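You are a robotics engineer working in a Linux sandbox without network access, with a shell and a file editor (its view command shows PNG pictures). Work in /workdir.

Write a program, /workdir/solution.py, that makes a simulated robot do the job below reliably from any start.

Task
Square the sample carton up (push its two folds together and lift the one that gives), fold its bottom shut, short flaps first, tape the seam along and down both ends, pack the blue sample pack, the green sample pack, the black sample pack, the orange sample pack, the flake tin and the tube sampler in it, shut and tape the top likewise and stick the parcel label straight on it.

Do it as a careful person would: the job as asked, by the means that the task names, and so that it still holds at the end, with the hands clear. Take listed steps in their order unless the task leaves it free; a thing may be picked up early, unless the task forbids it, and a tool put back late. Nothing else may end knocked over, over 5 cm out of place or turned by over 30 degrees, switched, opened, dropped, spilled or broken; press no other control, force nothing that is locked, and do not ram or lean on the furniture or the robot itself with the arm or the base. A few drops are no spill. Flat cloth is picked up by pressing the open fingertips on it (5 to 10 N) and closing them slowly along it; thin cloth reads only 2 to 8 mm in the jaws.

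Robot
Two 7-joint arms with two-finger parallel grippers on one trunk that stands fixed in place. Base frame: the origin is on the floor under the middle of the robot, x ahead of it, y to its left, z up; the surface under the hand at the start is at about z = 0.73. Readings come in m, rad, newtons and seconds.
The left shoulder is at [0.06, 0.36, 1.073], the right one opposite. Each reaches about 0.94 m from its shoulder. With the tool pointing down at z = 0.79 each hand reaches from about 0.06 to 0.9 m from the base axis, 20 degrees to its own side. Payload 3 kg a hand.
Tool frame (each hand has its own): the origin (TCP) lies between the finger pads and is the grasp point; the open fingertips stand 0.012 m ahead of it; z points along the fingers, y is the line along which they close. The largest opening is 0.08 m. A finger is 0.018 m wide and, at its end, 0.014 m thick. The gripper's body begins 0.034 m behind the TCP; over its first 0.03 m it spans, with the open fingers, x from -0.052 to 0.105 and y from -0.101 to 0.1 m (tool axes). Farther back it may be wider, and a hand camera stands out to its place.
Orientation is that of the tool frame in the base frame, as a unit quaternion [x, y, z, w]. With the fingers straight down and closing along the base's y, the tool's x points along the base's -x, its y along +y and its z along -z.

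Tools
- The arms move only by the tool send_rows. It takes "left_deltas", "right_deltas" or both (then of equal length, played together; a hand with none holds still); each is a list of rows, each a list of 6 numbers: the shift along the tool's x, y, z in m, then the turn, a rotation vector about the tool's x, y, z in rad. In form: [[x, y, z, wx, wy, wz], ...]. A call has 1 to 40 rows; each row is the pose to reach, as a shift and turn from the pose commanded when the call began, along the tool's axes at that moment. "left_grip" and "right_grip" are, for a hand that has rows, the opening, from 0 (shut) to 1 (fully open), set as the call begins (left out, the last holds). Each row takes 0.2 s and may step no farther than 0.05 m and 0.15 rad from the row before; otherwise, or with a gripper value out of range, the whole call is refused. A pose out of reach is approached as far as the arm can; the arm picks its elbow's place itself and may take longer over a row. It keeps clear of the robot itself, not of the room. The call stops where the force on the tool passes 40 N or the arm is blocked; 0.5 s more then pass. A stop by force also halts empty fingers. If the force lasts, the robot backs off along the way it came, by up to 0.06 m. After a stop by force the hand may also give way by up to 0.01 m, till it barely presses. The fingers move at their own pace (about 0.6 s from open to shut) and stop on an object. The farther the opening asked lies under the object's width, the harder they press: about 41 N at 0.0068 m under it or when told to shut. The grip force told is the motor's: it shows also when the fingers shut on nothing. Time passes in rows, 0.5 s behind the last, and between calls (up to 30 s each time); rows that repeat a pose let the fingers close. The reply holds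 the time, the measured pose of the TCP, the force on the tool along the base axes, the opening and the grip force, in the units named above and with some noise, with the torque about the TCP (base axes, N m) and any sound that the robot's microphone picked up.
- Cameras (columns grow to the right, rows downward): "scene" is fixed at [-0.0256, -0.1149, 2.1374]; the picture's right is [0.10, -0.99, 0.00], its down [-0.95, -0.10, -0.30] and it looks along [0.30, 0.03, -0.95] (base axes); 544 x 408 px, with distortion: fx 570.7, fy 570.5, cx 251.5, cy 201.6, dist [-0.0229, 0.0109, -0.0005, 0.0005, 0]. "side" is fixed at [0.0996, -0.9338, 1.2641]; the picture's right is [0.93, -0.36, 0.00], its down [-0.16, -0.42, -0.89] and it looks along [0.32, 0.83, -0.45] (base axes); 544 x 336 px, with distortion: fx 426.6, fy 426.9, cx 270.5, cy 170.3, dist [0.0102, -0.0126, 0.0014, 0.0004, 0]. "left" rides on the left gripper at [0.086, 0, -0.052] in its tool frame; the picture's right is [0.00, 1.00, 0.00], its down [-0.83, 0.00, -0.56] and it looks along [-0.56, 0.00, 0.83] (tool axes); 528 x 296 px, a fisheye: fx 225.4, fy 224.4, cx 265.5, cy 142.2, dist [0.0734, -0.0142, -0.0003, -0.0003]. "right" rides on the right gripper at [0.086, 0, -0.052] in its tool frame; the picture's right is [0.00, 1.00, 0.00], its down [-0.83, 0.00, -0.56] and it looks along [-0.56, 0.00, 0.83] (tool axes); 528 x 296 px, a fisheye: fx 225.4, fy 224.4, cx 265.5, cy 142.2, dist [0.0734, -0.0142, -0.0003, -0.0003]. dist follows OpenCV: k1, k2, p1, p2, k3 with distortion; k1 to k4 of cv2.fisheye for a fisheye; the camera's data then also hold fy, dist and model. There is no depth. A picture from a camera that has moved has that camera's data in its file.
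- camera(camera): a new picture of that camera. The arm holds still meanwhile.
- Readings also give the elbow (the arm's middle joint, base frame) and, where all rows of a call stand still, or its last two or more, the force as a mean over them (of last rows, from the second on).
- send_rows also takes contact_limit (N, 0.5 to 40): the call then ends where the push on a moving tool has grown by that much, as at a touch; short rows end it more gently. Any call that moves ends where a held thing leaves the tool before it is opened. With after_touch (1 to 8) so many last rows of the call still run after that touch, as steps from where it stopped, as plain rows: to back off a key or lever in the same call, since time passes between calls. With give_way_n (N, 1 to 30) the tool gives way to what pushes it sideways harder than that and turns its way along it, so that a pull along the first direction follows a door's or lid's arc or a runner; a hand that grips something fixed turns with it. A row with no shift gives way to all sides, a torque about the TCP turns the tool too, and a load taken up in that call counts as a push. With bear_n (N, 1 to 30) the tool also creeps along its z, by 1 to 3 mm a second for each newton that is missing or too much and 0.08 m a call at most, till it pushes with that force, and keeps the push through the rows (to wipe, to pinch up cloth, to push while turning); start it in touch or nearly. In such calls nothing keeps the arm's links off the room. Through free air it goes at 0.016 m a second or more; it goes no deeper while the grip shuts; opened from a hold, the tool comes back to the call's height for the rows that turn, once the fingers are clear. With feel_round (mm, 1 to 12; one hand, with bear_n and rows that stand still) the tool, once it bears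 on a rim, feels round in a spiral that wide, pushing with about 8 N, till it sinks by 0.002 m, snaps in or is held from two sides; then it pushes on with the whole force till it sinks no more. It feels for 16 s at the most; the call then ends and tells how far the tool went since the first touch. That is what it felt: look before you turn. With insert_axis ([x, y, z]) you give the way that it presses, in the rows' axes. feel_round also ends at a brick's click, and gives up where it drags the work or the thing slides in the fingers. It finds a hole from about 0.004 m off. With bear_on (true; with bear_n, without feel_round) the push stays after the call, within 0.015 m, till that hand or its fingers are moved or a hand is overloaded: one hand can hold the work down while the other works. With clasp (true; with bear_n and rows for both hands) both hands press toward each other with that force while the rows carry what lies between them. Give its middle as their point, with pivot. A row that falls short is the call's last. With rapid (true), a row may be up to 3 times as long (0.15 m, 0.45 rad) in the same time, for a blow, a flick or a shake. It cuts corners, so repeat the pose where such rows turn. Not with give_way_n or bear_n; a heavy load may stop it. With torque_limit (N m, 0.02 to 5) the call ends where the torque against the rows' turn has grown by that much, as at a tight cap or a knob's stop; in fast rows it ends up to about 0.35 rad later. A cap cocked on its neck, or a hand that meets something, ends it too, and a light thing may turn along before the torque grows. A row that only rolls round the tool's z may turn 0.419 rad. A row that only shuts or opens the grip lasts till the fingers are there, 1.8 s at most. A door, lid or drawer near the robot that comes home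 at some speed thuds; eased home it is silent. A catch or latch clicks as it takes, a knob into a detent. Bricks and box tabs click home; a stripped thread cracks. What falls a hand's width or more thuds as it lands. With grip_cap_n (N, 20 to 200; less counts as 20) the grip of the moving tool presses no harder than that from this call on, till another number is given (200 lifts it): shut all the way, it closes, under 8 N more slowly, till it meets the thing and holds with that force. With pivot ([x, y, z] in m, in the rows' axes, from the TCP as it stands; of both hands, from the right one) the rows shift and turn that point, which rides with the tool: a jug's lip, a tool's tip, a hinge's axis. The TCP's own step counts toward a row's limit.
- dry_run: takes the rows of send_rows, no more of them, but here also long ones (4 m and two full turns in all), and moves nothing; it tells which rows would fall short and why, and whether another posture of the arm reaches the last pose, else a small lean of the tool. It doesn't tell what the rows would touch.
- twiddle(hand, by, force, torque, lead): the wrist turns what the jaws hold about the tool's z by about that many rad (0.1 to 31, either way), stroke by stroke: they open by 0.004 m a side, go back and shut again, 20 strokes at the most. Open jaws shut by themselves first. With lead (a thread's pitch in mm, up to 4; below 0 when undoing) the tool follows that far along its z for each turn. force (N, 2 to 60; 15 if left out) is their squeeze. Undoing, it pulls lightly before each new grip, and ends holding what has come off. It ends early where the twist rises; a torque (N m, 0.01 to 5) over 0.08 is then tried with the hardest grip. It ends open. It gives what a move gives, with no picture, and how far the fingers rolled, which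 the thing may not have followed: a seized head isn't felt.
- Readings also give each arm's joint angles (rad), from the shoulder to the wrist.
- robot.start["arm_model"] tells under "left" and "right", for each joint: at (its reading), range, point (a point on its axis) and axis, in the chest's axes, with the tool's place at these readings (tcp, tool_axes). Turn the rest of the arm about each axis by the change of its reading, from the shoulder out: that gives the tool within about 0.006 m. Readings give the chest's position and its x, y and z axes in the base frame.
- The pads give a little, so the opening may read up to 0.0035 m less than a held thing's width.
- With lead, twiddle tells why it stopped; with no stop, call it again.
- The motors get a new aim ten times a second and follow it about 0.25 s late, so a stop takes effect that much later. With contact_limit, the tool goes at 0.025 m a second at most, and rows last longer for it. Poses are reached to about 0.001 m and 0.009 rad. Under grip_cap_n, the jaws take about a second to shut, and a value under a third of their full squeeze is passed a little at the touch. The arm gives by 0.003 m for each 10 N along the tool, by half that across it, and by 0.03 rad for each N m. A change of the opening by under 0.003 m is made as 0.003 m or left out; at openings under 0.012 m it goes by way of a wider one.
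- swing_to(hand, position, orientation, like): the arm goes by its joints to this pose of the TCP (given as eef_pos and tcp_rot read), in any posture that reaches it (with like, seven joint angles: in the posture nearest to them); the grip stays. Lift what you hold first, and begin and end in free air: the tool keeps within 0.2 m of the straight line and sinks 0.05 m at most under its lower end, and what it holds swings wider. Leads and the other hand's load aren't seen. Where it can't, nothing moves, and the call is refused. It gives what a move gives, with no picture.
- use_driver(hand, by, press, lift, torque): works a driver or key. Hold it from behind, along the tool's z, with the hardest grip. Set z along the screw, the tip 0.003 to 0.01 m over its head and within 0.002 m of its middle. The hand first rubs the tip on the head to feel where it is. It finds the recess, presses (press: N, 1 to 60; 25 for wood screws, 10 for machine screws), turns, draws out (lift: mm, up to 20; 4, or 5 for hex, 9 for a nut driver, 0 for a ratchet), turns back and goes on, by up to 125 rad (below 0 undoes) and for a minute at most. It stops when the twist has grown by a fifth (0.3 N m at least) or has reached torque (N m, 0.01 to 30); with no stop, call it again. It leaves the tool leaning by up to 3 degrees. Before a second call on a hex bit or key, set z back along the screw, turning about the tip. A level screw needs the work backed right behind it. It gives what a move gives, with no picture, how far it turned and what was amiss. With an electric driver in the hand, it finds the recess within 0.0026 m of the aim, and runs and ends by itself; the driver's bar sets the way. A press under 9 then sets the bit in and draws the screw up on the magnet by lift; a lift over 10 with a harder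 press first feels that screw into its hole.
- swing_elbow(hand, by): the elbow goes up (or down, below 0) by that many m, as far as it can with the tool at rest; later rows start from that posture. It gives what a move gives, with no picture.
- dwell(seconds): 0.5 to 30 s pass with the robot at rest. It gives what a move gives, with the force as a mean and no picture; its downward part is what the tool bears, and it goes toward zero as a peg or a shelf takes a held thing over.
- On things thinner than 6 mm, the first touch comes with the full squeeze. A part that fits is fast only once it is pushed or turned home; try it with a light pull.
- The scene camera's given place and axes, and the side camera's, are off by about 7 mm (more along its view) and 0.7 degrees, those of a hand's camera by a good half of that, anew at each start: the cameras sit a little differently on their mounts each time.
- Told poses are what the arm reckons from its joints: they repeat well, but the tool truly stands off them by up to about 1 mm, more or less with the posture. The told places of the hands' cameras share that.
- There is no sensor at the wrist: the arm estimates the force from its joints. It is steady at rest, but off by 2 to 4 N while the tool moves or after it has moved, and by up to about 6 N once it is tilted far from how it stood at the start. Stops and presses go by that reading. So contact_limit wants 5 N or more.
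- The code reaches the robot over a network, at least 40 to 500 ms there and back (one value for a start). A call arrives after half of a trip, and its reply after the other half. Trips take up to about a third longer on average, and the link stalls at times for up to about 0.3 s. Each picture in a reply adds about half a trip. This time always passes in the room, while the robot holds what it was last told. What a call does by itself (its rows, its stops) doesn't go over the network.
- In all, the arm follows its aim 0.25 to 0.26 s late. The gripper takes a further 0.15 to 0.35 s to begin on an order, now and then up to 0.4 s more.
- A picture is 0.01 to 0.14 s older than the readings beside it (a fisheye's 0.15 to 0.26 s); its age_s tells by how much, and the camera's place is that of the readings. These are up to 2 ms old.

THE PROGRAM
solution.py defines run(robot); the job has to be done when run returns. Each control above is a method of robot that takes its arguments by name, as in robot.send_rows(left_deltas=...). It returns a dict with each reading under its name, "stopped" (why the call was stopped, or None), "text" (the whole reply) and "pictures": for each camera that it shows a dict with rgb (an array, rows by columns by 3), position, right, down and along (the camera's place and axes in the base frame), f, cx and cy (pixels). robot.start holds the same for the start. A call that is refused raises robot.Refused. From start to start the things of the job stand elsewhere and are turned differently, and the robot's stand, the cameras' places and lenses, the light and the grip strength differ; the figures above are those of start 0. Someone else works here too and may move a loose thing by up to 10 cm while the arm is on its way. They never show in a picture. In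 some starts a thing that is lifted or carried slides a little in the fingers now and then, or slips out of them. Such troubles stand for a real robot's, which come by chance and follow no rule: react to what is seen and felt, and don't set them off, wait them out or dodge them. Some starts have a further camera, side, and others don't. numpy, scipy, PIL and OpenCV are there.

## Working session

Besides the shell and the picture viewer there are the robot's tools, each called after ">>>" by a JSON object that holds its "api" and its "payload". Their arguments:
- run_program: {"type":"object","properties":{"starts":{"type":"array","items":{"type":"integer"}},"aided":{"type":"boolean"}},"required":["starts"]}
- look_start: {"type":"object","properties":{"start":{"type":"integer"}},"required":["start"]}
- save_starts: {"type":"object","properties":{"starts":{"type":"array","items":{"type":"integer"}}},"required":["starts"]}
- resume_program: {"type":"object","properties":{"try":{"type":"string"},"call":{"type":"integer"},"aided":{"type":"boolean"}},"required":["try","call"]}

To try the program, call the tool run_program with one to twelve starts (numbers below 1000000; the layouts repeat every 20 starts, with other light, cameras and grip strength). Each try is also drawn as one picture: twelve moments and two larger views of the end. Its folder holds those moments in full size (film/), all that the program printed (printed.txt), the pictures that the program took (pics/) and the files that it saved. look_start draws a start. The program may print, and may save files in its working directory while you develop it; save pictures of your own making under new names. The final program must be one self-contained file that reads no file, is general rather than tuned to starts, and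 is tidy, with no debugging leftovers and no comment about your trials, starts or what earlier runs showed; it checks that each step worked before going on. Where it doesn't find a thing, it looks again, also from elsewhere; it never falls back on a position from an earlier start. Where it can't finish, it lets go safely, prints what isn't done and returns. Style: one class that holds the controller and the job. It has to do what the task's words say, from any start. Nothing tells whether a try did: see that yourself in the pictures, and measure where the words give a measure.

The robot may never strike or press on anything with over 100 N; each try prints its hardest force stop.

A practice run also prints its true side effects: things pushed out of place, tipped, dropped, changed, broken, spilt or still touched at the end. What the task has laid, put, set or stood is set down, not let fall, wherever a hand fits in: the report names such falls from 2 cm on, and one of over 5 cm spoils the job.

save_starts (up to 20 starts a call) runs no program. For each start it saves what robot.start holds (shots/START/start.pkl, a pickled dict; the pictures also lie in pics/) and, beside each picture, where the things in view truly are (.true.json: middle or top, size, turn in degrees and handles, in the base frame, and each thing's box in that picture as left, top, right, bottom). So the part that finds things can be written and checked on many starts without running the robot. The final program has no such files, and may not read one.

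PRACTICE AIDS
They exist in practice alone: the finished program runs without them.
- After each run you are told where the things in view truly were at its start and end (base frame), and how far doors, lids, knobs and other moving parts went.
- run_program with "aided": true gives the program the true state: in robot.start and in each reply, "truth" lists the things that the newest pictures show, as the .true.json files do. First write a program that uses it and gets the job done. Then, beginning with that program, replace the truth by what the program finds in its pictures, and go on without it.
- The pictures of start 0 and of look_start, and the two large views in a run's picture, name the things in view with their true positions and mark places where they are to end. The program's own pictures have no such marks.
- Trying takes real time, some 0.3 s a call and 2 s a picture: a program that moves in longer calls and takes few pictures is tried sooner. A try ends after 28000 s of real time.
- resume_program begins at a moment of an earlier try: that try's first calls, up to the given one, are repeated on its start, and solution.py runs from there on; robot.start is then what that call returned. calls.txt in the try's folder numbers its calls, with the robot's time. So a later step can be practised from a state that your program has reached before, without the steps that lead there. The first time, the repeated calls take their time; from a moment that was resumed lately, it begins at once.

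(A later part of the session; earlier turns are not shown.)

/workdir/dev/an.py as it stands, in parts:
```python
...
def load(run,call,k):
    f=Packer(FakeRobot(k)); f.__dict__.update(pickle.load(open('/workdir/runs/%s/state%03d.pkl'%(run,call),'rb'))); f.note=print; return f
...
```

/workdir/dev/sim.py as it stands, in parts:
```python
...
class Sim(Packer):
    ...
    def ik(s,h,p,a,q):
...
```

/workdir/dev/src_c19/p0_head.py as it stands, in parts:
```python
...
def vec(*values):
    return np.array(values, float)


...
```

```bash
cd /workdir; cat src/p4c_pack.py; cat dev/sim.py; cat dev/build.py
```

```text
    # ------------------------------------------------------------------ packing

    def see_goods(self, index):
        """Look for the goods that are still to be packed: on the board, and the next one also toward the carton."""
        self.goods = {}
        for attempt in range(6):
            around, distance = self.places['board'] - Y * 0.07 * attempt, 0.33 + 0.02 * attempt
            views = self.look({'left': vec(*around[:2], TABLE)}, (110, 145, 180), -30, distance)
            for item in GOODS[index:index + 1] if attempt else GOODS[index:][::-1]:
                self.goods[item[0]] = self.find_goods(views, item, around, 0.75 * distance)
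            if self.goods[GOODS[index][0]] is not None:
                return
        self.stowed.add(GOODS[index][0])
        raise RuntimeError(f'the {GOODS[index][0]} was not found outside the carton')

    def finger_rooms(self, index):
        """For each shift of one of the goods: how far it and the fingers beside it would stay from the others and the board."""
        name, (length, width, _), *_ = GOODS[index]
        x, y, yaw, level = self.goods[name]
        outline = [*product(np.linspace(-0.44, 0.44, 7) * length, (-0.38 * width, 0.38 * width), [0]),
                   *product((-0.012, 0.012), np.linspace(-1, 1, 9) * (width / 2 + 0.023), [0])]
        blocks = [level_block(*self.goods[other], size) for other, size, *_ in GOODS[index + 1:] if self.goods[other] is not None]
        points = vec(x, y, level + 0.008) + outline @ spin(Z, -yaw) + GOODS_SHIFTS[:, None]
        return distances(points, np.array([*blocks, level_block(*self.places['board'], TABLE, BOARD)])).min(1)

    def draw_goods(self, hand, top, shift):
        """Press lightly on the top of one of the goods and draw it aside."""
        self.move({hand: [shifted(top, Z * 0.018)]}, 0.014, 0.03, rest=2)
        self.move({hand: [top]}, step=0.002, contact_limit=5)
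        self.shift(hand, Z * -0.0012)
        self.shift(hand, shift, step=0.004, rest=1)
        self.shift(hand, Z * 0.06, step=0.02)

    def grip_gently(self, hand, width, press):
        """The goods crush in a full grip, or when the jaws meet them at speed: close on them in small steps."""
        for spare in (0.0064, 0.0032, 0):
            self.squeeze(hand, width - press + spare)
        return self.reading[hand + '_grip_force'] > 1.5

    def take_goods(self, index):
        """Look at one of the goods from over it, take it and lift it."""
        def grip(hand, turn, *heights):
            x, y, yaw, level = self.goods[name]
            return {hand: raised(hand, gripping(vec(x, y, level + size[2] - BITE), heading(yaw + turn)), *heights)}

        name, size, *_, press = item = GOODS[index]
        for _ in range(7):
            if self.goods.get(name) is None:
                self.see_goods(index)
            known = self.goods[name]
            turns = sorted((0, 180), key=lambda turn: abs(wrap(known[2] + turn - 135)))
            hand, turn = self.rank(lambda *variant: grip(*variant, 0.13, 0, 0.22), product(HANDS, turns), 0.3)[0]
            self.approach(grip(hand, turn, 0.13, 0, 0.22), 0.08)
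            place = self.goods[name] = self.find_goods([self.picture(hand)], item, known, 0.12)
            if place is None:
                continue
            place[2] = known[2] + wrap(place[2] - known[2], 180)
            if np.linalg.norm(place[:2] - known[:2]) > 0.025 or abs(place[2] - known[2]) > 15:
                continue
            rooms = self.finger_rooms(index)
            if rooms[0] < 0.001:
                shift = GOODS_SHIFTS[np.minimum(rooms, 0.005).argmax()]
                self.draw_goods(hand, *grip(hand, turn, BITE)[hand], shift)
                place[:2] += shift[:2]
                continue
            way, self.goods[name] = grip(hand, turn, 0.032, 0, 0.022, 0.1, 0.22)[hand], None
            self.move({hand: way[:1]}, size[1] + 0.018, 0.03, rest=1)
            self.move({hand: way[1:2]}, step=0.005, contact_limit=8)
            if self.aim[hand][0][2] < way[1][0][2] + 0.006 and self.grip_gently(hand, size[1], press):
                self.held[hand], self.way_back = name, way[:0:-1]
                self.stowed.discard(name)
                self.move({hand: way[2:3]}, step=0.008)
                self.move({hand: way[3:]}, step=0.03)
                return
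            self.squeeze(hand, size[1] + 0.018)
            self.move({hand: way[2:4]})
        raise RuntimeError(f'the {name} could not be taken')

    def over_stack(self, index):
        """Bring a hand over a stack and make sure of the carton's place. Gives that hand and its way down."""
        def build(hand, side):
            return {hand: packing_way(self.carton, index, side)}

        sides = sorted((1, -1), key=lambda side: -side * heading(self.carton[2])[0])
        hand, side = self.rank(build, product(self.held or HANDS, sides), 0.3)[0]
        self.approach(build(hand, side))
        self.carton = self.former = self.confirm_carton([hand])
        return hand, build(hand, side)[hand]

    def pack(self, index):
        """Put one of the goods on its stack, at a place where the flaps do not hang over the other goods."""
        if not self.held:
            self.slide_for(packing_stages, OPEN_HOLDS, self.off_goods)
            self.take_goods(index)
        hand, way = self.over_stack(index)
        self.move({hand: way[1:2]}, step=0.03, rest=1)
        self.move({hand: way[2:]}, step=0.005, contact_limit=7)
        self.note('short', self.pose(hand)[0] - way[-1][0])
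        self.stowed.add(self.held[hand])
        self.release(hand, GOODS[index][1][1] + 0.013)
        self.move({hand: way[2::-1]}, step=0.025)

    def is_packed(self, index):
        """Look into the carton for one of the goods."""
        if self.held:
            return False
        self.over_stack(index)
        return self.find_goods(self.views, GOODS[index], self.carton, 0.075, TABLE + 2 * CARD + PACK[2] * (index // 2)) is not None

    # ------------------------------------------------------------------ labelling

    def choose_roll(self):
        """How far the hand that pinches the label is rolled, for its wrist to stay within reach."""
        self.wrist_roll, = self.rank(partial(label_pinch, self.places['label']), zip(LABEL_ROLLS), 0.4)[0]
        return self.wrist_roll

    def take_label(self):
        """Look at the label on its feeder, pinch its free end and peel it off."""
        for attempt in range(3):
            around = vec(*self.places['label'][:2], TABLE + FEEDER)
            place = self.find_label(self.look({'right': around}, (270, 225, 180), -25, 0.22 + 0.08 * attempt), around, 0.12)
            if place is not None:
                break
        else:
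            raise RuntimeError('the label was not found')
        self.places['label'] = place
        plan = label_pinch(place, self.choose_roll())
        self.approach(plan, 0.04)
        self.move(portion(plan, 1, 2), step=0.02, rest=1)
        self.move(portion(plan, 2, 3), step=0.008, rest=1)
        self.move(portion(plan, 3, 4), step=0.005, rest=1)
        self.squeeze('right', 0)
        self.move(portion(plan, 4), step=0.008)
        if self.find_label([self.picture('right')], place, 0.03) is not None:
            raise RuntimeError('the label was not caught')
        self.held['right'], self.way_back = 'label', plan['right'][:2:-1]

    def lay_label(self):
        """Set the label's hanging end on the carton's top beside the seam, and lay the rest down after it."""
        if not self.held:
            self.slide_for(partial(label_stages, self.choose_roll()), TOP_HOLDS)
            self.take_label()
        self.see_carton()
        plan = self.begin(partial(label_arc, self.carton, self.wrist_roll), LAYS)
        self.confirm_carton(['right'])
        self.move(portion(plan, 1, 2), step=0.02, rest=5)
        self.move(portion(plan, 2, 3), step=0.005, rest=2)
        self.move(portion(plan, 3, -1), step=0.008)
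        self.move(portion(plan, -1), step=0.002, contact_limit=6)
        self.release('right', 0.014)
        self.shift('right', self.aim['right'][1][:, 2] * -0.07, step=0.006)
        self.see_carton()

    def label_on_carton(self):
        """Place and turn of the label in the last views of the carton, or None."""
        return self.find_label(self.views, self.carton, 0.09, LOW_RIM + CARD, self.carton[2])

    def press_label(self):
        """Press the label down from end to end with the fingertips."""
        def build(hand, turn):
            ways = [pressing(vec(x, y, TABLE + LOW_RIM + CARD) + heading(yaw) * ahead, heading(yaw + turn), 0, 1) for ahead in (0.04, 0, -0.04)]
            return {hand: [ways[0][0]] + [way[1] for way in ways]}

        place = self.label_on_carton()
        if place is None:
            raise RuntimeError('the label was not found on the carton')
        x, y, yaw = place
        (hand, way), = self.begin(build, product(HANDS[::-1], (180, 0)), 0.035).items()
        for pose in way[1:]:
            self.move({hand: [shifted(pose, Z * 0.03), pose]}, step=0.02)
            self.bear(hand, 8)
            self.shift(hand, Z * 0.035, step=0.01)
        self.see_carton()

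    def is_labelled(self):
        place = self.label_on_carton()
        return place is not None and abs(wrap(place[2] - self.carton[2], 180)) < 6

# offline kinematic stand-in: python3 dev/sim.py [-v] [-s a-b] layout...   (layouts >= 100 are random)
import sys,pickle,os,time
os.environ['OMP_NUM_THREADS']=os.environ['OPENBLAS_NUM_THREADS']='1'
exec(compile(''.join(open('/workdir/src/'+f).read() for f in sorted(os.listdir('/workdir/src')) if f.endswith('.py')),'src','exec'))
np.set_printoptions(precision=3,suppress=True,linewidth=220)
NAMES=['g0','g1','g2']+['h%d'%i for i in range(len(HAND_BALLS)-3)]+['a%d'%i for i in range(len(ARM_BALLS))]+['upper','elbow']
L=pickle.load(open('/workdir/dev/L.pkl','rb'))
def layout(k):
    if k<100: return L[k%20]['carton'].copy(),{n:v.copy() for n,v in L[k%20]['places'].items()}
    r=np.random.default_rng(k); u=r.uniform
    x,y=u(0.38,0.65),u(-0.05,0.12); b=vec(x+u(-0.01,0.01),y+u(0.245,0.265),u(-4,4))
    grip=vec(max(x+u(-0.09,0.02),0.305),y+u(-0.39,-0.355),0); gy=u(-10,10); disc=grip+spin(Z,gy)@(DISC-(0.044,0,0))
    c=vec(x+u(-0.02,0.04),y,-90+u(-13,15),2)
    if k%10==4: c=vec(x+0.08,y-0.12,-180+u(-5,5),2)
    return c,dict(board=b,gun=vec(*disc[:2],gy),label=vec(x+u(0,0.05),min(y+u(-0.535,-0.505),grip[1]-0.13),u(-7,5)),leaflet=vec(b[0]+u(0.21,0.245),y+u(-0.05,0.11),u(-10,12)))
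class Refused(Exception): pass
class Bot:
    Refused=Refused
    def __init__(s,k): s.start=pickle.load(open(f'/workdir/shots/{k%20}/start.pkl','rb'))
class Sim(Packer):
    verbose=False
    def setup(s,k):
        s.true_carton,s.true=layout(k); s.q={h:s.joints(h) for h in HANDS}; s.cmd={h:s.pose(h) for h in HANDS}; s.worst={}; s.events=[]; s.secs=0
        b=s.true['board']; R=spin(Z,wrap(b[2],180))
        s.true_goods={n[0]:np.r_[(vec(*b[:2],0)+R@(dx,dy,0))[:2],yaw+wrap(b[2],180),TABLE+BOARD[2]] for n,(dx,dy,yaw) in zip(GOODS,((-0.131,-0.052,90),(-0.043,-0.052,90),(0.045,-0.052,90),(0.133,-0.052,90),(-0.08,0.07,0),(0.07,0.07,0)))}
    def where(s):
        f,n=sys._getframe(1),[]
        while f and f.f_code.co_name not in('attempt','main'):
            if f.f_code.co_name not in('move','shift','<listcomp>','call','check','where','note','rank','<lambda>','<dictcomp>','set'): n.append(f.f_code.co_name)
            f=f.f_back
        return '<'.join(n[:3])
    def note(s,*it):
        if it[0]=='rank' and s.where().split('<')[0]!='best' and it[2][0]<0.25: s.events.append('rank %.2f %s'%(it[2][0],s.where()))
        if it[0]=='places': s.events.append('%s %s %.2f'%('place' if it[3]>0.35 else 'LOW place',it[2],it[3])) if it[3]<0.63 else 0
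        if it[0]=='TROUBLE': s.events.append('TROUBLE %s'%it[2])
        if s.verbose: print('    ',*it)
    def check(s):
        b={h:s.balls(h,s.q[h][None])[0] for h in HANDS}
        g=np.linalg.norm(b['left'][:,None]-b['right'][None],axis=2)-s.radii('right')-s.radii('left')[:,None]; i,j=np.unravel_index(g.argmin(),g.shape)
        found=[('arms',g.min(),NAMES[i]+'-'+NAMES[j])]
        for h in HANDS:
            lo,hi=s.arms[h]['range'].T; sl=np.minimum(s.q[h]-lo,hi-s.q[h]); sl[[0,1,2,4,5,6]]=1; found.append(('joint',sl.min()/10,h[0]+str(sl.argmin()+1)))
            things=s.things
            for n,bl in things.items():
                s.things={n:bl}; g=s.clearance(b[h])-s.radii(h); s.things=things
                if n=='table' or (n=='gun' and h=='right' and 'gun' in s.where()): g=g[6:]*0+1 if n=='gun' else np.r_[1,1,1,g[3:]]
                found.append(('thing',g.min(),h[0]+NAMES[g.argmin()]+'-'+n))
        found.append(('thing',(np.linalg.norm((b['right'][:3]-SHOULDERS['right'])[:,:2],axis=1)-SHOULDER_GIRTH-s.radii('right')[:3]).min(),'own shoulder'))
        for kind,v,t in found:
            if v<s.worst.get(kind,(9,))[0]: s.worst[kind]=(v,t,s.where())
    def set(s,h,q):
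        s.q[h]=q; at,R,_,_=s.forward(h,q[None])
        s.reading.update({h+'_joint angles':q,h+'_eef_pos':at[0],h+'_tcp_rot':Rotation.from_matrix(R[0]).as_quat()})
    def ik(s,h,p,a,q):
        lo,hi=s.arms[h]['range'].T
        for _ in range(25):
            at,R,pts,lines=s.forward(h,q[None]); e=np.r_[p-at[0],0.3*rotvec(a@R[0].T)]
            if np.linalg.norm(e)<2e-4: break
            J=np.c_[np.cross(lines[0],at[0]-pts[0]),0.3*lines[0]].T
            for _ in range(2):
                d=J.T@np.linalg.solve(J@J.T+1e-4*np.eye(6),e); J[:,(q+d<lo)|(q+d>hi)]*=1e-3
            q=np.clip(q+d*min(1,0.3/abs(d).max()),lo,hi)
        return q,np.linalg.norm(e)
    def call(s,control,**a):
        text,stopped='',None
        if control in('send_rows','dry_run'):
            hands=[h for h in HANDS if h+'_deltas' in a]; base=dict(s.cmd); q=dict(s.q)
            for i in range(len(a[hands[0]+'_deltas'])):
                for h in hands:
                    d=np.array(a[h+'_deltas'][i]); goal=(base[h][0]+base[h][1]@d[:3],base[h][1]@Rotation.from_rotvec(d[3:]).as_matrix())
                    q[h],e=s.ik(h,*goal,q[h])
                    if control=='send_rows': s.set(h,q[h]); s.cmd[h]=goal
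                    if e>0.003:
                        text='out of reach, fall short row %d'%(i+1)
                        if control=='send_rows': s.cmd[h]=s.pose(h); s.events.append('short %s %.3f %s'%(h,e,s.where()))
                if control=='send_rows':
                    s.secs+=0.2
                    if i%2==0 or i==len(a[hands[0]+'_deltas'])-1: s.check()
                if text: break
            if control=='dry_run': return dict(text=text)
            for h in hands:
                if h+'_grip' in a:
                    w=a[h+'_grip']*0.08; s.reading[h+'_opening']=w or (0.022 if 'gun' in s.where() else 0.003); s.reading[h+'_grip_force']=float(os.environ.get('G',22)) if not w else 5
            if 'contact_limit' in a and 'feel_roller' in s.where():
                stopped='the force on the tool changed'; h='right'; s.set(h,s.ik(h,s.cmd[h][0]+Z*0.022,s.cmd[h][1],s.q[h])[0]); s.cmd[h]=s.pose(h)
            if 'contact_limit' in a and 'feel_far_end' in s.where():
                stopped='the force on the tool changed'; h='right'; s.set(h,s.ik(h,s.cmd[h][0]+s.carton_axes()[1]*0.0265,s.cmd[h][1],s.q[h])[0]); s.cmd[h]=s.pose(h)
            s.sounds+='snap' if os.environ.get('NORIP') and 'roll_on_wall' in s.where() and s.pose('right')[0]@heading(s.carton[2])<s.carton[:3]*(1,1,0)@heading(s.carton[2]) else 'rip snap'
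        elif control=='swing_to':
            h=a['hand']; s.set(h,s.ik(h,vec(*a['position']),Rotation.from_quat(a['orientation']).as_matrix(),vec(*a['like']))[0]); s.cmd[h]=s.pose(h); s.check(); s.events.append(('HELD ' if h in s.held else '')+'swing '+h[0]); s.secs+=3
        elif control=='swing_elbow':
            h=a['hand']; p,R=s.pose(h); s.set(h,s.solve(h,p[None],R[None],s.q[h][None],True)[0][0]); s.check()
        if s.verbose: print('  ',control,s.where(),*[s.pose(h)[0] for h in HANDS],text)
        return dict(text=text,stopped=stopped)
    slides=0
    def work(s,works,*a,**k):
        if k.get('goal') is not None: s.slides+=1; s.events.append('place-slide')
        Packer.work(s,works,*a,**k)
    def picture(s,hand): return dict(name=hand)
    def find_flat_carton(s,*a): return s.true_carton
    def fit(s,views,measure,shape,start,*a,**k): return start.copy(),1
    def seek(s,views,measure,shape,start,*a,**k): return start.copy()
    def find_board(s,*a): return s.true['board']
    def find_leaflet(s,*a): return s.true['leaflet']
    def find_gun(s,*a): return s.places.get('gun',s.true['gun']).copy()
    def find_label(s,views,around,reach,height=FEEDER,yaw=0):
        return s.carton[:3].copy() if height!=FEEDER else None if reach<0.05 else s.true['label']
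    def find_goods(s,views,item,*a): return s.true_goods[item[0]].copy()
    def values_at(s,views,measure,points): return np.zeros(points.shape[:-1]),None
    def sees_tape(s): return 'turn_over' not in s.where()
    def back_off(s):
        if 'attempt' in sys._getframe(1).f_code.co_name and sys._getframe(1).f_locals['step']!=s.back_off: raise SystemExit
        Packer.back_off(s)
    def see_droop(s): pass
def main(k,first,last):
    s=Sim(Bot(k)); s.setup(k); out=[]; t0=time.process_time()
    for i,step in enumerate(s.steps()):
        if i>last: break
        s.worst,s.events=({},[]); s.verbose=VERBOSE and i>=first
        try: ok=s.attempt(*step)
        except SystemExit: ok=False
        bad=['%s %.0f %s %s'%(kind,v*1000,t,w) for kind,(v,t,w) in s.worst.items() if v<LIMIT[kind]]
        ev=[e for e in dict.fromkeys(s.events) if SHOW or not e.startswith(('swing','place'))]
        if i>=first and (bad or ev): out.append('  %d: %s'%(i,'; '.join(ev+bad)))
        if i>=first-1: pickle.dump({a:b for a,b in s.__dict__.items() if a not in('robot','troubles')},open('/tmp/sim_%d_%d.pkl'%(k,i),'wb'))
        if not ok: break
    return '## %d %s cpu %.0f slides %d\n'%(k,'ok' if ok else 'FAILED %d'%i,time.process_time()-t0,s.slides)+''.join(o+'\n' for o in out)
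def state(k,i):
    s=Sim(Bot(k)); s.__dict__.update(pickle.load(open('/tmp/sim_%d_%d.pkl'%(k,i),'rb'))); return s
def detail(f,plan,laden=False):
    tr={}
    for h,way in plan.items():
        room,post,t=f.rate(h,[way],SEEDS,laden); room=room.min(0); q=post[0]; o=[]; tr[h]=t[:,0]; lo,hi=f.arms[h]['range'].T
        for (p,a) in way:
            q,sl=f.solve(h,p[None],a[None],q,False); sl=np.where(sl,f.freedom(h,q),-2); b=f.balls(h,q)[0]; g=f.clearance(b)-f.radii(h,laden)
            o.append('%.2fq%d/%s:%.0f'%(sl[0],np.minimum(q[0]-lo,hi-q[0]).argmin()+1,NAMES[g.argmin()],g.min()*1000))
        print('  ',h,round(room[0],2),' '.join(o))
    if len(tr)==2:
        o=[]
        for l,r in zip(tr['left'],tr['right']):
            g=np.linalg.norm(l[:,None]-r[None],axis=2)-f.radii('right',laden)-f.radii('left')[:,None]; a,b=np.unravel_index(g.argmin(),g.shape); o.append('%s-%s:%.0f'%(NAMES[a],NAMES[b],g.min()*1000))
        print('   ',*o)
LIMIT=dict(arms=0.002,thing=-0.002,joint=0.002); VERBOSE=SHOW=False
if __name__=='__main__' and sys.argv[0].endswith('sim.py'):
    a=sys.argv[1:]; first,last=0,99
    VERBOSE='-v' in a; SHOW='-p' in a; a=[x for x in a if x not in('-v','-p')]
    if a[0]=='-s': first,last=map(int,a[1].split('-')); a=a[2:]
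    ks=[k for x in a for k in range(int(x.split('-')[0]),int(x.split('-')[-1])+1)]
    from multiprocessing import Pool
    with Pool(2) as p:
        for r in p.imap(partial(main,first=first,last=last),ks): print(r,end='',flush=True)
#!/usr/bin/env python3
# build.py [-r TRY CALL] step step ...   (no steps: final program)
import sys,os,base64,py_compile
a=sys.argv[1:]; state=None
if a and a[0]=='-r':
    state=base64.b64encode(open('/workdir/runs/%s/state%03d.pkl'%(a[1],int(a[2])),'rb').read()).decode(); a=a[3:]
a=['job;'+'\n'+open(x[1:]).read() if x[0]=='@' else x for x in a]
src=''.join(open('/workdir/src/'+f).read() for f in sorted(os.listdir('/workdir/src')) if f.endswith('.py'))
if not a:
    import re
    src=re.sub(r'(?m)^ *self\.note\(.*\n','',src).replace('\n    def note(self, *items):\n        pass\n','')
    open('/workdir/solution.py','w').write(src+'\n\ndef run(robot):\n    Packer(robot).run()\n'); py_compile.compile('/workdir/solution.py',doraise=True); sys.exit()
src+=open('/workdir/dev/harness.py').read()+'\n\nMAXFAIL = '+os.environ.get('MF','3')+'\nSTEPS = %r\nSTATE = %r\n'%([s if '(' in s or s.startswith('job') else s+'()' for s in a],state)
open('/workdir/solution.py','w').write(src); py_compile.compile('/workdir/solution.py',doraise=True)
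```

```bash
cd /workdir; cat dev/lv.sh; cat dev/harness.py; grep -c -i "out of reach" runs/08[0-3]*/printed.txt; grep -n -i "out of reach" runs/083_start75/printed.txt | cut -c1-330 | head -20
```

```text
#!/bin/bash
# lv.sh RUN [from-pattern] [n lines] [cut]
grep -v "picture<\|elbow" /workdir/runs/$1/log.txt | sed -e "s/ o0\.0[0-9]*//g" -e 's/  */ /g' -e 's/\[ /[/g' -e 's/ \]/]/g' | awk -v p="${2:-====}" 'f||$0~p{f=1;print}' | head -${3:-60} | cut -c1-${4:-220}


import base64, os, sys, pickle, time, traceback
np.set_printoptions(precision=4, suppress=True, linewidth=220)


class Dev(Packer):
    count = 0
    tries = 2

    def attempt(self, name, step, worked):
        def checked():
            ok = worked()
            if not ok:
                self.note('NOT WORKED', name); Dev.misses = getattr(Dev, 'misses', 0) + 1
                if Dev.misses > MAXFAIL: raise SystemExit('too many misses')
            return ok
        return Packer.attempt(self, name, step, checked)

    def back_off(self):
        Dev.fails = getattr(Dev, 'fails', 0) + 1
        if Dev.fails > MAXFAIL: raise SystemExit('too many troubles')
        Packer.back_off(self)

    split = 0

    def move(self, plan, grip=None, step=0.045, turn=0.14, rest=0, **options):
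        if not self.split or options or step > 0.0085:
            return Packer.move(self, plan, grip, step, turn, rest, **options)
        rows = filled({hand: [self.aim[hand], *way] + [way[-1]] * rest for hand, way in plan.items()}, step, turn)
        for first in range(0, len(rows[next(iter(plan))]), self.split):
            Packer.move(self, portion(rows, first, first + self.split), grip, step * 1.01, turn * 1.01)

    def note(self, *items):
        with open('log.txt', 'a') as f:
            print(*[round(float(i), 3) if isinstance(i, (float, np.floating)) else i for i in items], file=f)

    def call(self, control, **a):
        before = {h: (self.joints(h), self.aim[h]) for h in HANDS}
        try:
            reply = Packer.call(self, control, **a)
        except self.robot.Refused as e:
            self.note('   REFUSED', control, e)
            raise
        self.count += 1
        if control == 'send_rows' and not reply['stopped']:
            for h in HANDS:
                if len(a.get(h + '_deltas', [])) > 3: pickle.dump((h, *before[h], a[h + '_deltas'], self.joints(h)), open('ik.pkl', 'ab'))
        f, names = sys._getframe(1), []
        while f and f.f_code.co_name not in ('run', 'attempt') and len(names) < 3:
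            if f.f_code.co_name not in ('move', 'shift', '<listcomp>'): names.append(f.f_code.co_name)
            f = f.f_back
        odd = [l for l in reply.get('text', '').split('\n') if l and not l.startswith(('t:', 'left_', 'right_', 'chest', 'taken', 'right joints', 'left joints', 'truth', 'stops so far'))]
        hands = [h for h in HANDS if h + '_deltas' in a or a.get('hand') == h or abs(self.force(h)).max() > 8]
        self.note('#%d %.0fs %s %s' % (self.count, self.reading['t'], '<'.join(names), a.get('camera', '')),
                  *['%s p%s F%s o%.4f' % (h[0], self.pose(h)[0].round(4), self.force(h).round(1), self.opening(h)) + (' g%.0f M%s' % (self.reading[h + '_grip_force'], (vec(*self.reading[h + '_moment']) @ self.pose(h)[1]).round(2)) if self.held.get(h) == 'gun' else '') for h in hands], ' / '.join(odd)[:260])
        if control == 'camera':
            self.shots = getattr(self, 'shots', []) + [dict(n=self.count, name=a['camera'], pic=reply['pictures'][a['camera']], opening={h: self.opening(h) for h in HANDS},
                                                            truth=reply.get('truth'), mount=dict(self.mount), hue=dict(self.table_hue))]
            pickle.dump(self.shots[-1], open('shot%03d.pkl' % self.count, 'wb')); self.shots = []
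        T = {t['name']: t for t in reply.get('truth') or []}
        old = getattr(self, 'ang', None); old = old if isinstance(old, dict) else {}
        ang = {''.join(w[0].upper() if w in ('bottom', 'top') else w[0] for w in n.split()[2:4]): round(t['now']) for n, t in sorted(T.items()) if 'now' in t and 'carton' in n}
        if 'sample carton' in T: ang['c'] = '%s,%s,%s' % (T['sample carton']['centre'], T['sample carton']['yaw'], T['sample carton']['tilt'])
        if 'sample carton inside' in T: ang['in'] = T['sample carton inside']['top']
        for n, t in T.items():
            if 'gun' in n and self.held.get('right') == 'gun' and control == 'camera': ang['gun'] = '%s,%s,%s,inhand%s' % (t['centre'], t['yaw'], t['tilt'], ((vec(*t['handles'][0]) - self.pose('right')[0]) @ self.pose('right')[1]).round(4))
        for t in reply.get('truth') or []:
            if t['name'] in ('sample pack', 'flake tin', 'tube sampler') and self.goods and (names[:1] == ['squeeze'] or names[:1] == ['bear']):
                rim, al, ac = self.carton_axes(); d = vec(*t['centre']) - rim
                if np.hypot(*d[:2]) < 0.14: ang['%s%d%+d' % (t['name'][-4:], round((d[2] + 0.086) / 0.023), np.sign(d @ al))] = '%.3f,%.3f,%.3f,y%.0f,t%d' % (d @ al, d @ ac, t['centre'][2], wrap(t['yaw'] - self.carton[2], 180), t['tilt'])
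            if t['name'] == 'parcel label' and t['centre'][1] > -0.45: ang['label'] = '%s,%s,%s' % (t['centre'], t['yaw'], t['tilt'])
        new = {k: v for k, v in ang.items() if old.get(k) != v and k != 'bw'}
        if new: self.note('      T', *['%s=%s' % (k, str(v).replace(' ', '')) for k, v in new.items()])
        self.ang = {**old, **ang}
        return reply


def run(robot):
    job = Dev(robot) if STATE is None else Dev.__new__(Dev)
    if STATE is not None:
        job.__dict__.update(pickle.loads(base64.b64decode(STATE)))
        job.robot = robot
        d = job.__dict__
        if 'standing' in d:
            d['carton'] = d['former'] = np.r_[d.pop('standing'), d['rim_height']]; d.pop('radii', None)
        if abs(robot.start['t'] - job.reading['t']) > 3:
            job.reading.update(robot.start); job.aim = {h: job.pose(h) for h in HANDS}
        job.troubles = (RuntimeError, robot.Refused)
        for k, v in dict(goods={}, held={}, untaped=set(LEGS), sounds='', views=None, alarmed=False, strength=22, gun_out=False, stowed=set()).items(): d.setdefault(k, v)
    def save():
        state = {k: v for k, v in job.__dict__.items() if k not in ('robot', 'troubles', 'views')}
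        state['reading'] = {k: v for k, v in job.reading.items() if k not in ('pictures', 'truth')}
        pickle.dump(state, open('state%03d.pkl' % job.count, 'wb'))

    todo = []
    for name in STEPS:
        if name[0].isdigit():
            a, _, b = name.rstrip('()').partition('-'); todo += list(range(int(a), int(b or a) + 1))
        else: todo.append(name)
    for name in todo:
        t0 = time.process_time(); ok = True
        title = '%d %s' % (name, job.steps()[name][0]) if isinstance(name, int) else name[:40].replace('\n', ' ')
        job.note('==== ' + title)
        try:
            if isinstance(name, int): ok = job.attempt(*job.steps()[name])
            else: exec(name if name.startswith('job') else 'job.' + name, dict(globals(), job=job))
        except BaseException:
            e = sys.exc_info(); print('CRASH', repr(e[1]), [(f.name, f.lineno) for f in traceback.extract_tb(e[2])][1:]); job.note('FAILED', repr(e[1])); ok = False
        save()
        job.note('==== end', title, ok, 'call', job.count, 'cpu', time.process_time() - t0)
        if not ok: print('FAILED', title, 'call', job.count); break
    else: print('done: call', job.count, 't=%.0f' % job.reading['t'])
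runs/080_start40/printed.txt:1
runs/080_start41/printed.txt:0
runs/080_start42/printed.txt:1
runs/080_start43/printed.txt:0
runs/080_start44/printed.txt:0
runs/080_start45/printed.txt:0
runs/080_start49/printed.txt:2
runs/080_start50/printed.txt:0
runs/080_start53/printed.txt:0
runs/080_start57/printed.txt:0
runs/080_start58/printed.txt:0
runs/080_start68/printed.txt:0
runs/081_start40/printed.txt:4
runs/081_start41/printed.txt:0
runs/081_start42/printed.txt:0
runs/081_start43/printed.txt:0
runs/081_start44/printed.txt:0
runs/081_start45/printed.txt:0
runs/081_start46/printed.txt:0
runs/081_start47/printed.txt:0
runs/081_start50/printed.txt:0
runs/081_start52/printed.txt:0
runs/081_start53/printed.txt:0
runs/081_start58/printed.txt:0
runs/082_start53/printed.txt:0
runs/083_start40/printed.txt:0
runs/083_start41/printed.txt:0
runs/083_start42/printed.txt:0
runs/083_start44/printed.txt:0
runs/083_start45/printed.txt:0
runs/083_start46/printed.txt:0
runs/083_start47/printed.txt:0
runs/083_start71/printed.txt:0
runs/083_start74/printed.txt:0
runs/083_start75/printed.txt:4
runs/083_start76/printed.txt:0
runs/083_start79/printed.txt:0
3:Trouble in taping the top: a pose was out of reach
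4:Trouble in taping the top: a pose was out of reach
5:Trouble in taping the top: a pose was out of reach
6:Trouble in taping the top: a pose was out of reach
```

```bash
cd /workdir; cat runs/083_start75/printed.txt | cut -c1-250; grep -h -i "out of reach" runs/08[1-3]*/log.txt | grep -v TROUBLE | cut -c1-420 | head -14; grep -c -i "out of reach" runs/08[1-3]*/log.txt | grep -v ":0"
```

```text
Trouble in packing the blue sample pack: stopped in row 6 (left hand): the held thing left the tool; the commanded pose is now the measured one
Trouble in shutting the top: row 1 steps farther than a row can; nothing moved
Trouble in taping the top: a pose was out of reach
Trouble in taping the top: a pose was out of reach
Trouble in taping the top: a pose was out of reach
Trouble in taping the top: a pose was out of reach
FAILED 17 taping the top call 444
#283 602s glide<approach<take_goods  l p[0.1891 0.2056 0.9215] F[ 0.   0.6 -0.3] o0.0794 left hand out of reach, approached as far as the arm can: row 3 (row 3: the arm would meet the robot's body; short by 0.006 m and 0.0 rad)
#284 603s back_off<back_off  l p[0.1889 0.2056 0.9218] F[ 0.   0.4 -0.3] o0.0794 left hand out of reach, approached as far as the arm can: row 1 (row 1: the arm would meet the robot's body; short by 0.007 m and 0.0 rad)
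#286 606s glide<rise<park  l p[0.189  0.2056 0.9218] F[-0.3  0.4 -0.5] o0.0794 left hand out of reach, approached as far as the arm can: row 1 (row 1: the arm would meet the robot's body; short by 0.036 m and 0.0 rad)
#536 1132s roll<tape_seam  l p[ 0.332  -0.1129  0.8469] F[-4.5  5.7 23.2] o0.0232 r p[0.3785 0.0216 1.0258] F[ 7.1  1.1 10.9] o0.0220 g38 M[-0.05 -0.61 -0.21] right hand out of reach, approached as far as the arm can: row 10 (row 10: the arm would meet the other arm; short by 0.003 m and 0.0 rad) / heard: rip, rip
#581 1235s roll<tape_seam  l p[ 0.3322 -0.1147  0.847 ] F[-3.1  3.3 22.1] o0.0239 r p[0.3793 0.0237 1.026 ] F[ 6.   1.8 12. ] o0.0220 g38 M[-0.05 -0.71 -0.23] right hand out of reach, approached as far as the arm can: row 10 (row 10: the arm would meet the other arm; short by 0.008 m and 0.017 rad) / heard: rip
#628 1341s roll<tape_seam  l p[ 0.3319 -0.1155  0.847 ] F[-2.4  4.3 20.9] o0.0242 r p[0.3765 0.0145 1.0258] F[ 6.8  1.2 10.6] o0.0220 g38 M[-0.03 -0.57 -0.22] right hand out of reach, approached as far as the arm can: row 11 (row 11: the arm would meet the other arm; short by 0.005 m and 0.017 rad) / heard: rip
#408 884s fold_top  l p[0.4589 0.0749 0.8322] F[-4.   0.7 20.9] o0.0793 r p[ 0.3361 -0.1125  0.9631] F[-1.7 -0.4 -1.8] o0.0481 right hand out of reach, approached as far as the arm can: row 9 (row 9: joint 5, 6 at its end (1 is at the shoulder); short by 0.009 m and 0.052 rad)
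#410 888s back_off<back_off  r p[ 0.3328 -0.1176  0.9684] F[-0.5  0.8 -2.1] o0.0629 right hand out of reach, approached as far as the arm can: row 2 (row 2: joint 5, 6 at its end (1 is at the shoulder); short by 0.011 m and 0.017 rad)
#411 888s back_off<back_off  r p[ 0.3328 -0.1187  0.9693] F[-1.5  0.3 -2.4] o0.0629 right hand out of reach, approached as far as the arm can: row 1 (row 1: joint 5, 6 at its end (1 is at the shoulder); short by 0.016 m and 0.017 rad)
#414 894s rise<park<back_off  r p[ 0.3318 -0.1183  0.9719] F[-1.2 -0.5 -1.2] o0.0629 right hand out of reach, approached as far as the arm can: row 2 (row 2: joint 5, 6 at its end (1 is at the shoulder); short by 0.035 m and 0.0 rad)
#415 896s rise<park<approach  r p[ 0.3319 -0.1182  0.9732] F[-0.7 -0.5 -0.9] o0.0629 right hand out of reach, approached as far as the arm can: row 2 (row 2: joint 5, 6 at its end (1 is at the shoulder); short by 0.034 m and 0.0 rad)
#416 902s rise<park<approach  r p[ 0.332  -0.1195  0.9755] F[-1.   0.8 -0.2] o0.0629 right hand out of reach, approached as far as the arm can: row 2 (row 2: joint 5, 6 at its end (1 is at the shoulder); short by 0.034 m and 0.0 rad)
#418 906s back_off<back_off  r p[ 0.3307 -0.1213  0.9774] F[-0.9  1.4 -0.6] o0.0780 right hand out of reach, approached as far as the arm can: row 1 (row 1: joint 5, 6 at its end (1 is at the shoulder); short by 0.006 m and 0.0 rad)
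#419 907s back_off<back_off  r p[ 0.3289 -0.1247  0.98  ] F[-0.6  1.5 -1.6] o0.0780 right hand out of reach, approached as far as the arm can: row 1 (row 1: joint 5, 6 at its end (1 is at the shoulder); short by 0.012 m and 0.0 rad)
runs/081_start40/log.txt:10
runs/083_start75/log.txt:30
```

```bash
cd /workdir; dev/lv.sh 083_start75 "==== 16" 40 300
```

```text
==== 16 shutting the top
places 446 [0.4657 0.0396 20.] 0.62
rank (0,) [0.6251 -2.3623]
#387 826s glide<approach<begin l p[0.4429 0.1475 0.9464] F[-0.7 -2.4 0.3] r p[0.4894 -0.1117 0.9464] F[-1.1 -0.4 -0.3] 
carton [0.4656 0.0176 10.065 91.1016 -62.0912 -52.7809 -63.8227 -55.7276 0.104] 0.557
carton [0.4648 0.0176 10.1795 91.191 -62.2315 -53.277 -63.5726 -55.7316 0.104] 0.601
#390 828s work<slide_for<fold_top l p[0.4424 0.1473 0.8958] F[-0.4 -1. 0.1] r p[0.4882 -0.1127 0.8963] F[-1.6 -0.5 -0.1] 
#391 831s work<slide_for<fold_top l p[0.4431 0.1473 0.8375] F[-1.4 -2. 5.2] r p[0.4885 -0.1129 0.8387] F[-0.2 1.1 4.1] 
 T bT=-100 fT=-101
#392 832s work<slide_for<fold_top 
#393 835s work<slide_for<fold_top l p[0.421 0.1631 0.8373] F[1.6 -0.6 4.2] r p[0.5104 -0.0856 0.8381] F[-3.1 -2.8 3.9] 
 T bT=-101 c=[0.44,0.113,0.782],20.0,90 in=[0.467,0.036,0.738]
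#394 836s work<slide_for<fold_top l p[0.4199 0.1637 0.9457] F[-1.2 -1.4 -0.4] r p[0.5104 -0.0851 0.9462] F[-2. -0.5 -1.8] 
 T bT=-60 fT=-61 c=[0.439,0.113,0.782],20.0,90
rank (120,) [1. 1. 1. -1.4969]
#395 839s glide<approach<begin l p[0.4022 0.1499 1.0515] F[-0.1 -0.4 -1.1] r p[0.403 -0.0706 1.0529] F[-0.3 0.6 -0.9] 
carton [0.4661 0.0369 19.5379 90.4807 -60.4606 -56.4954 -66.2454 -52.7916 0.104] 0.679
carton [0.4661 0.0368 19.5171 90.5192 -60.3894 -56.4108 -66.3366 -52.665 0.104] 0.669
places 446 [0.4661 0.0369 19.5379] 0.63
rank (1, 1, 'left') [0.2404 0.3299 -2. -2.]
#398 846s glide<approach<fold_top l p[0.6585 0.1045 0.9676] F[-1.7 -0.9 -1.] r p[0.2721 -0.0315 0.9666] F[0.5 1.6 -0.7] 
carton [0.4663 0.0371 19.5443 91.0441 -59.0529 -57.9062 -67.6701 -56.1904 0.104] 0.48
carton [0.4687 0.0383 20.1194 90.2988 -63.1164 -56.4336 -63.7383 -57.178 0.104] 0.687
#401 849s fold_top l p[0.6581 0.1048 0.8759] F[-0.9 -0.3 -2.3] r p[0.274 -0.0328 0.8754] F[-1.7 1.1 -0.4] 
#402 855s fold_top l p[0.5369 0.0619 0.842] F[-5. -3.7 4.1] r p[0.3966 0.0097 0.8435] F[4. 1.4 6.5] 
 T lT=92 rT=95 c=[0.44,0.114,0.782],19.0,90 in=[0.467,0.037,0.738]
#403 864s fold_top 
 T lT=94
#404 868s fold_top r p[0.3748 -0.0187 0.85] F[2.3 0.7 8.3] 
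 T lT=69 c=[0.44,0.113,0.782],20.0,90 in=[0.468,0.036,0.738]
#405 873s fold_top l p[0.4686 0.0793 0.9122] F[-1.3 -0.7 1.4] 
 T lT=71 rT=55
#406 876s fold_top l p[0.4584 0.0751 0.8384] F[2.1 0. 5.6] 
 T fT=-69 lT=90 rT=104 c=[0.436,0.111,0.782],20.0,90 in=[0.463,0.034,0.738]
#407 879s bear<fold_top l p[0.4588 0.0751 0.8326] F[-3.1 2.5 19.9] 
 T fT=-73 lT=95 rT=106 pack0+1=0.050,0.000,0.748,y2,t0 pack0-1=-0.042,0.000,0.748,y0,t0 pack1+1=0.049,-0.001,0.771,y0,t1 pack1-1=-0.043,-0.002,0.771,y0,t0 tin2+1=0.039,0.001,0.794,y-1,t1 pler2-1=-0.043,0.001,0.799,y-1,t0
#408 884s fold_top l p[0.4589 0.0749 0.8322] F[-4. 0.7 20.9] r p[0.3361 -0.1125 0.9631] F[-1.7 -0.4 -1.8] right hand out of reach, approached as far as the arm can: row 9 (row 9: joint 5, 6 at its end (1 is at the shoulder); short by 0.009 m and 0.052 rad)
 T lT=96
 REFUSED send_rows row 1 steps farther than a row can; nothing moved
TROUBLE shutting the top row 1 steps farther than a row can; nothing moved
```

```bash
cd /workdir; ls runs/083_start75/*.pkl | grep state | tr '\n' ' '; cat > /tmp/a.py <<'E'
import sys; sys.argv=['x']
exec(open('/workdir/dev/sim.py').read())
f=open('/workdir/runs/083_start75/ik.pkl','rb'); R=[]
while 1:
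    try: R.append(pickle.load(f))
    except EOFError: break
for h,q0,aim,d,q1 in R:
    pass
i=[k for k,r in enumerate(R) if r[0]=='right' and np.linalg.norm(r[2][0]-vec(0.3748,-0.0187,0.85))<0.01]
print(i)
for k in range(i[-1]-9,i[-1]+2): print(R[k][0],R[k][2][0],R[k][1],'->',R[k][4],len(R[k][3]))
E
python3 /tmp/a.py
```

```text
runs/083_start75/state009.pkl runs/083_start75/state044.pkl runs/083_start75/state057.pkl runs/083_start75/state068.pkl runs/083_start75/state080.pkl runs/083_start75/state094.pkl runs/083_start75/state174.pkl runs/083_start75/state211.pkl runs/083_start75/state222.pkl runs/083_start75/state245.pkl runs/083_start75/state301.pkl runs/083_start75/state318.pkl runs/083_start75/state335.pkl runs/083_start75/state352.pkl runs/083_start75/state369.pkl runs/083_start75/state386.pkl runs/083_start75/state415.pkl runs/083_start75/state444.pkl [321]
right [ 0.403 -0.071  1.053] [ 0.614 -0.276  0.084  2.421  0.028  0.997 -0.363] -> [ 0.621 -0.37   0.421  2.752  0.152  0.668  0.557] 14
left [0.658 0.104 0.968] [ 0.145  0.461  0.283  1.707 -0.079  1.058 -2.356] -> [ 0.155  0.592  0.265  1.759 -0.122  0.874 -2.337] 5
right [ 0.272 -0.032  0.967] [ 0.621 -0.37   0.421  2.752  0.152  0.668  0.557] -> [ 0.51  -0.084  0.501  2.8   -0.04   0.349  0.712] 5
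left [0.658 0.105 0.876] [ 0.155  0.592  0.265  1.759 -0.122  0.874 -2.337] -> [ 0.148  0.499  0.375  2.037  0.023  0.813 -2.325] 28
right [ 0.274 -0.031  0.876] [ 0.51  -0.084  0.501  2.8   -0.04   0.349  0.712] -> [ 0.494  0.274  0.258  2.477 -0.827  0.23   1.189] 28
right [0.393 0.011 0.842] [ 0.496  0.274  0.258  2.477 -0.829  0.23   1.192] -> [ 2.059  0.639 -1.054  2.782 -0.033 -0.476  0.946] 9
left [0.539 0.063 0.842] [ 0.15   0.501  0.374  2.035  0.023  0.812 -2.323] -> [ 0.206  0.082  0.36   2.466  0.496  0.531 -1.07 ] 18
left [0.468 0.079 0.913] [ 0.206  0.082  0.36   2.466  0.496  0.531 -1.07 ] -> [ 0.222  0.272  0.382  2.482  0.539  0.323 -1.134] 10
left [0.457 0.075 0.837] [ 0.222  0.272  0.382  2.482  0.539  0.323 -1.134] -> [ 0.237  0.29   0.374  2.485  0.529  0.281 -1.124] 12
right [ 0.373 -0.017  0.848] [ 2.058  0.644 -1.045  2.78  -0.033 -0.473  0.946] -> [ 2.077 -0.145 -1.248  2.382  2.857 -0.571 -2.925] 20
left [0.459 0.075 0.832] [ 0.237  0.291  0.375  2.487  0.531  0.278 -1.126] -> [ 0.185  0.099  0.377  2.494  0.517  0.492 -1.103] 9
```

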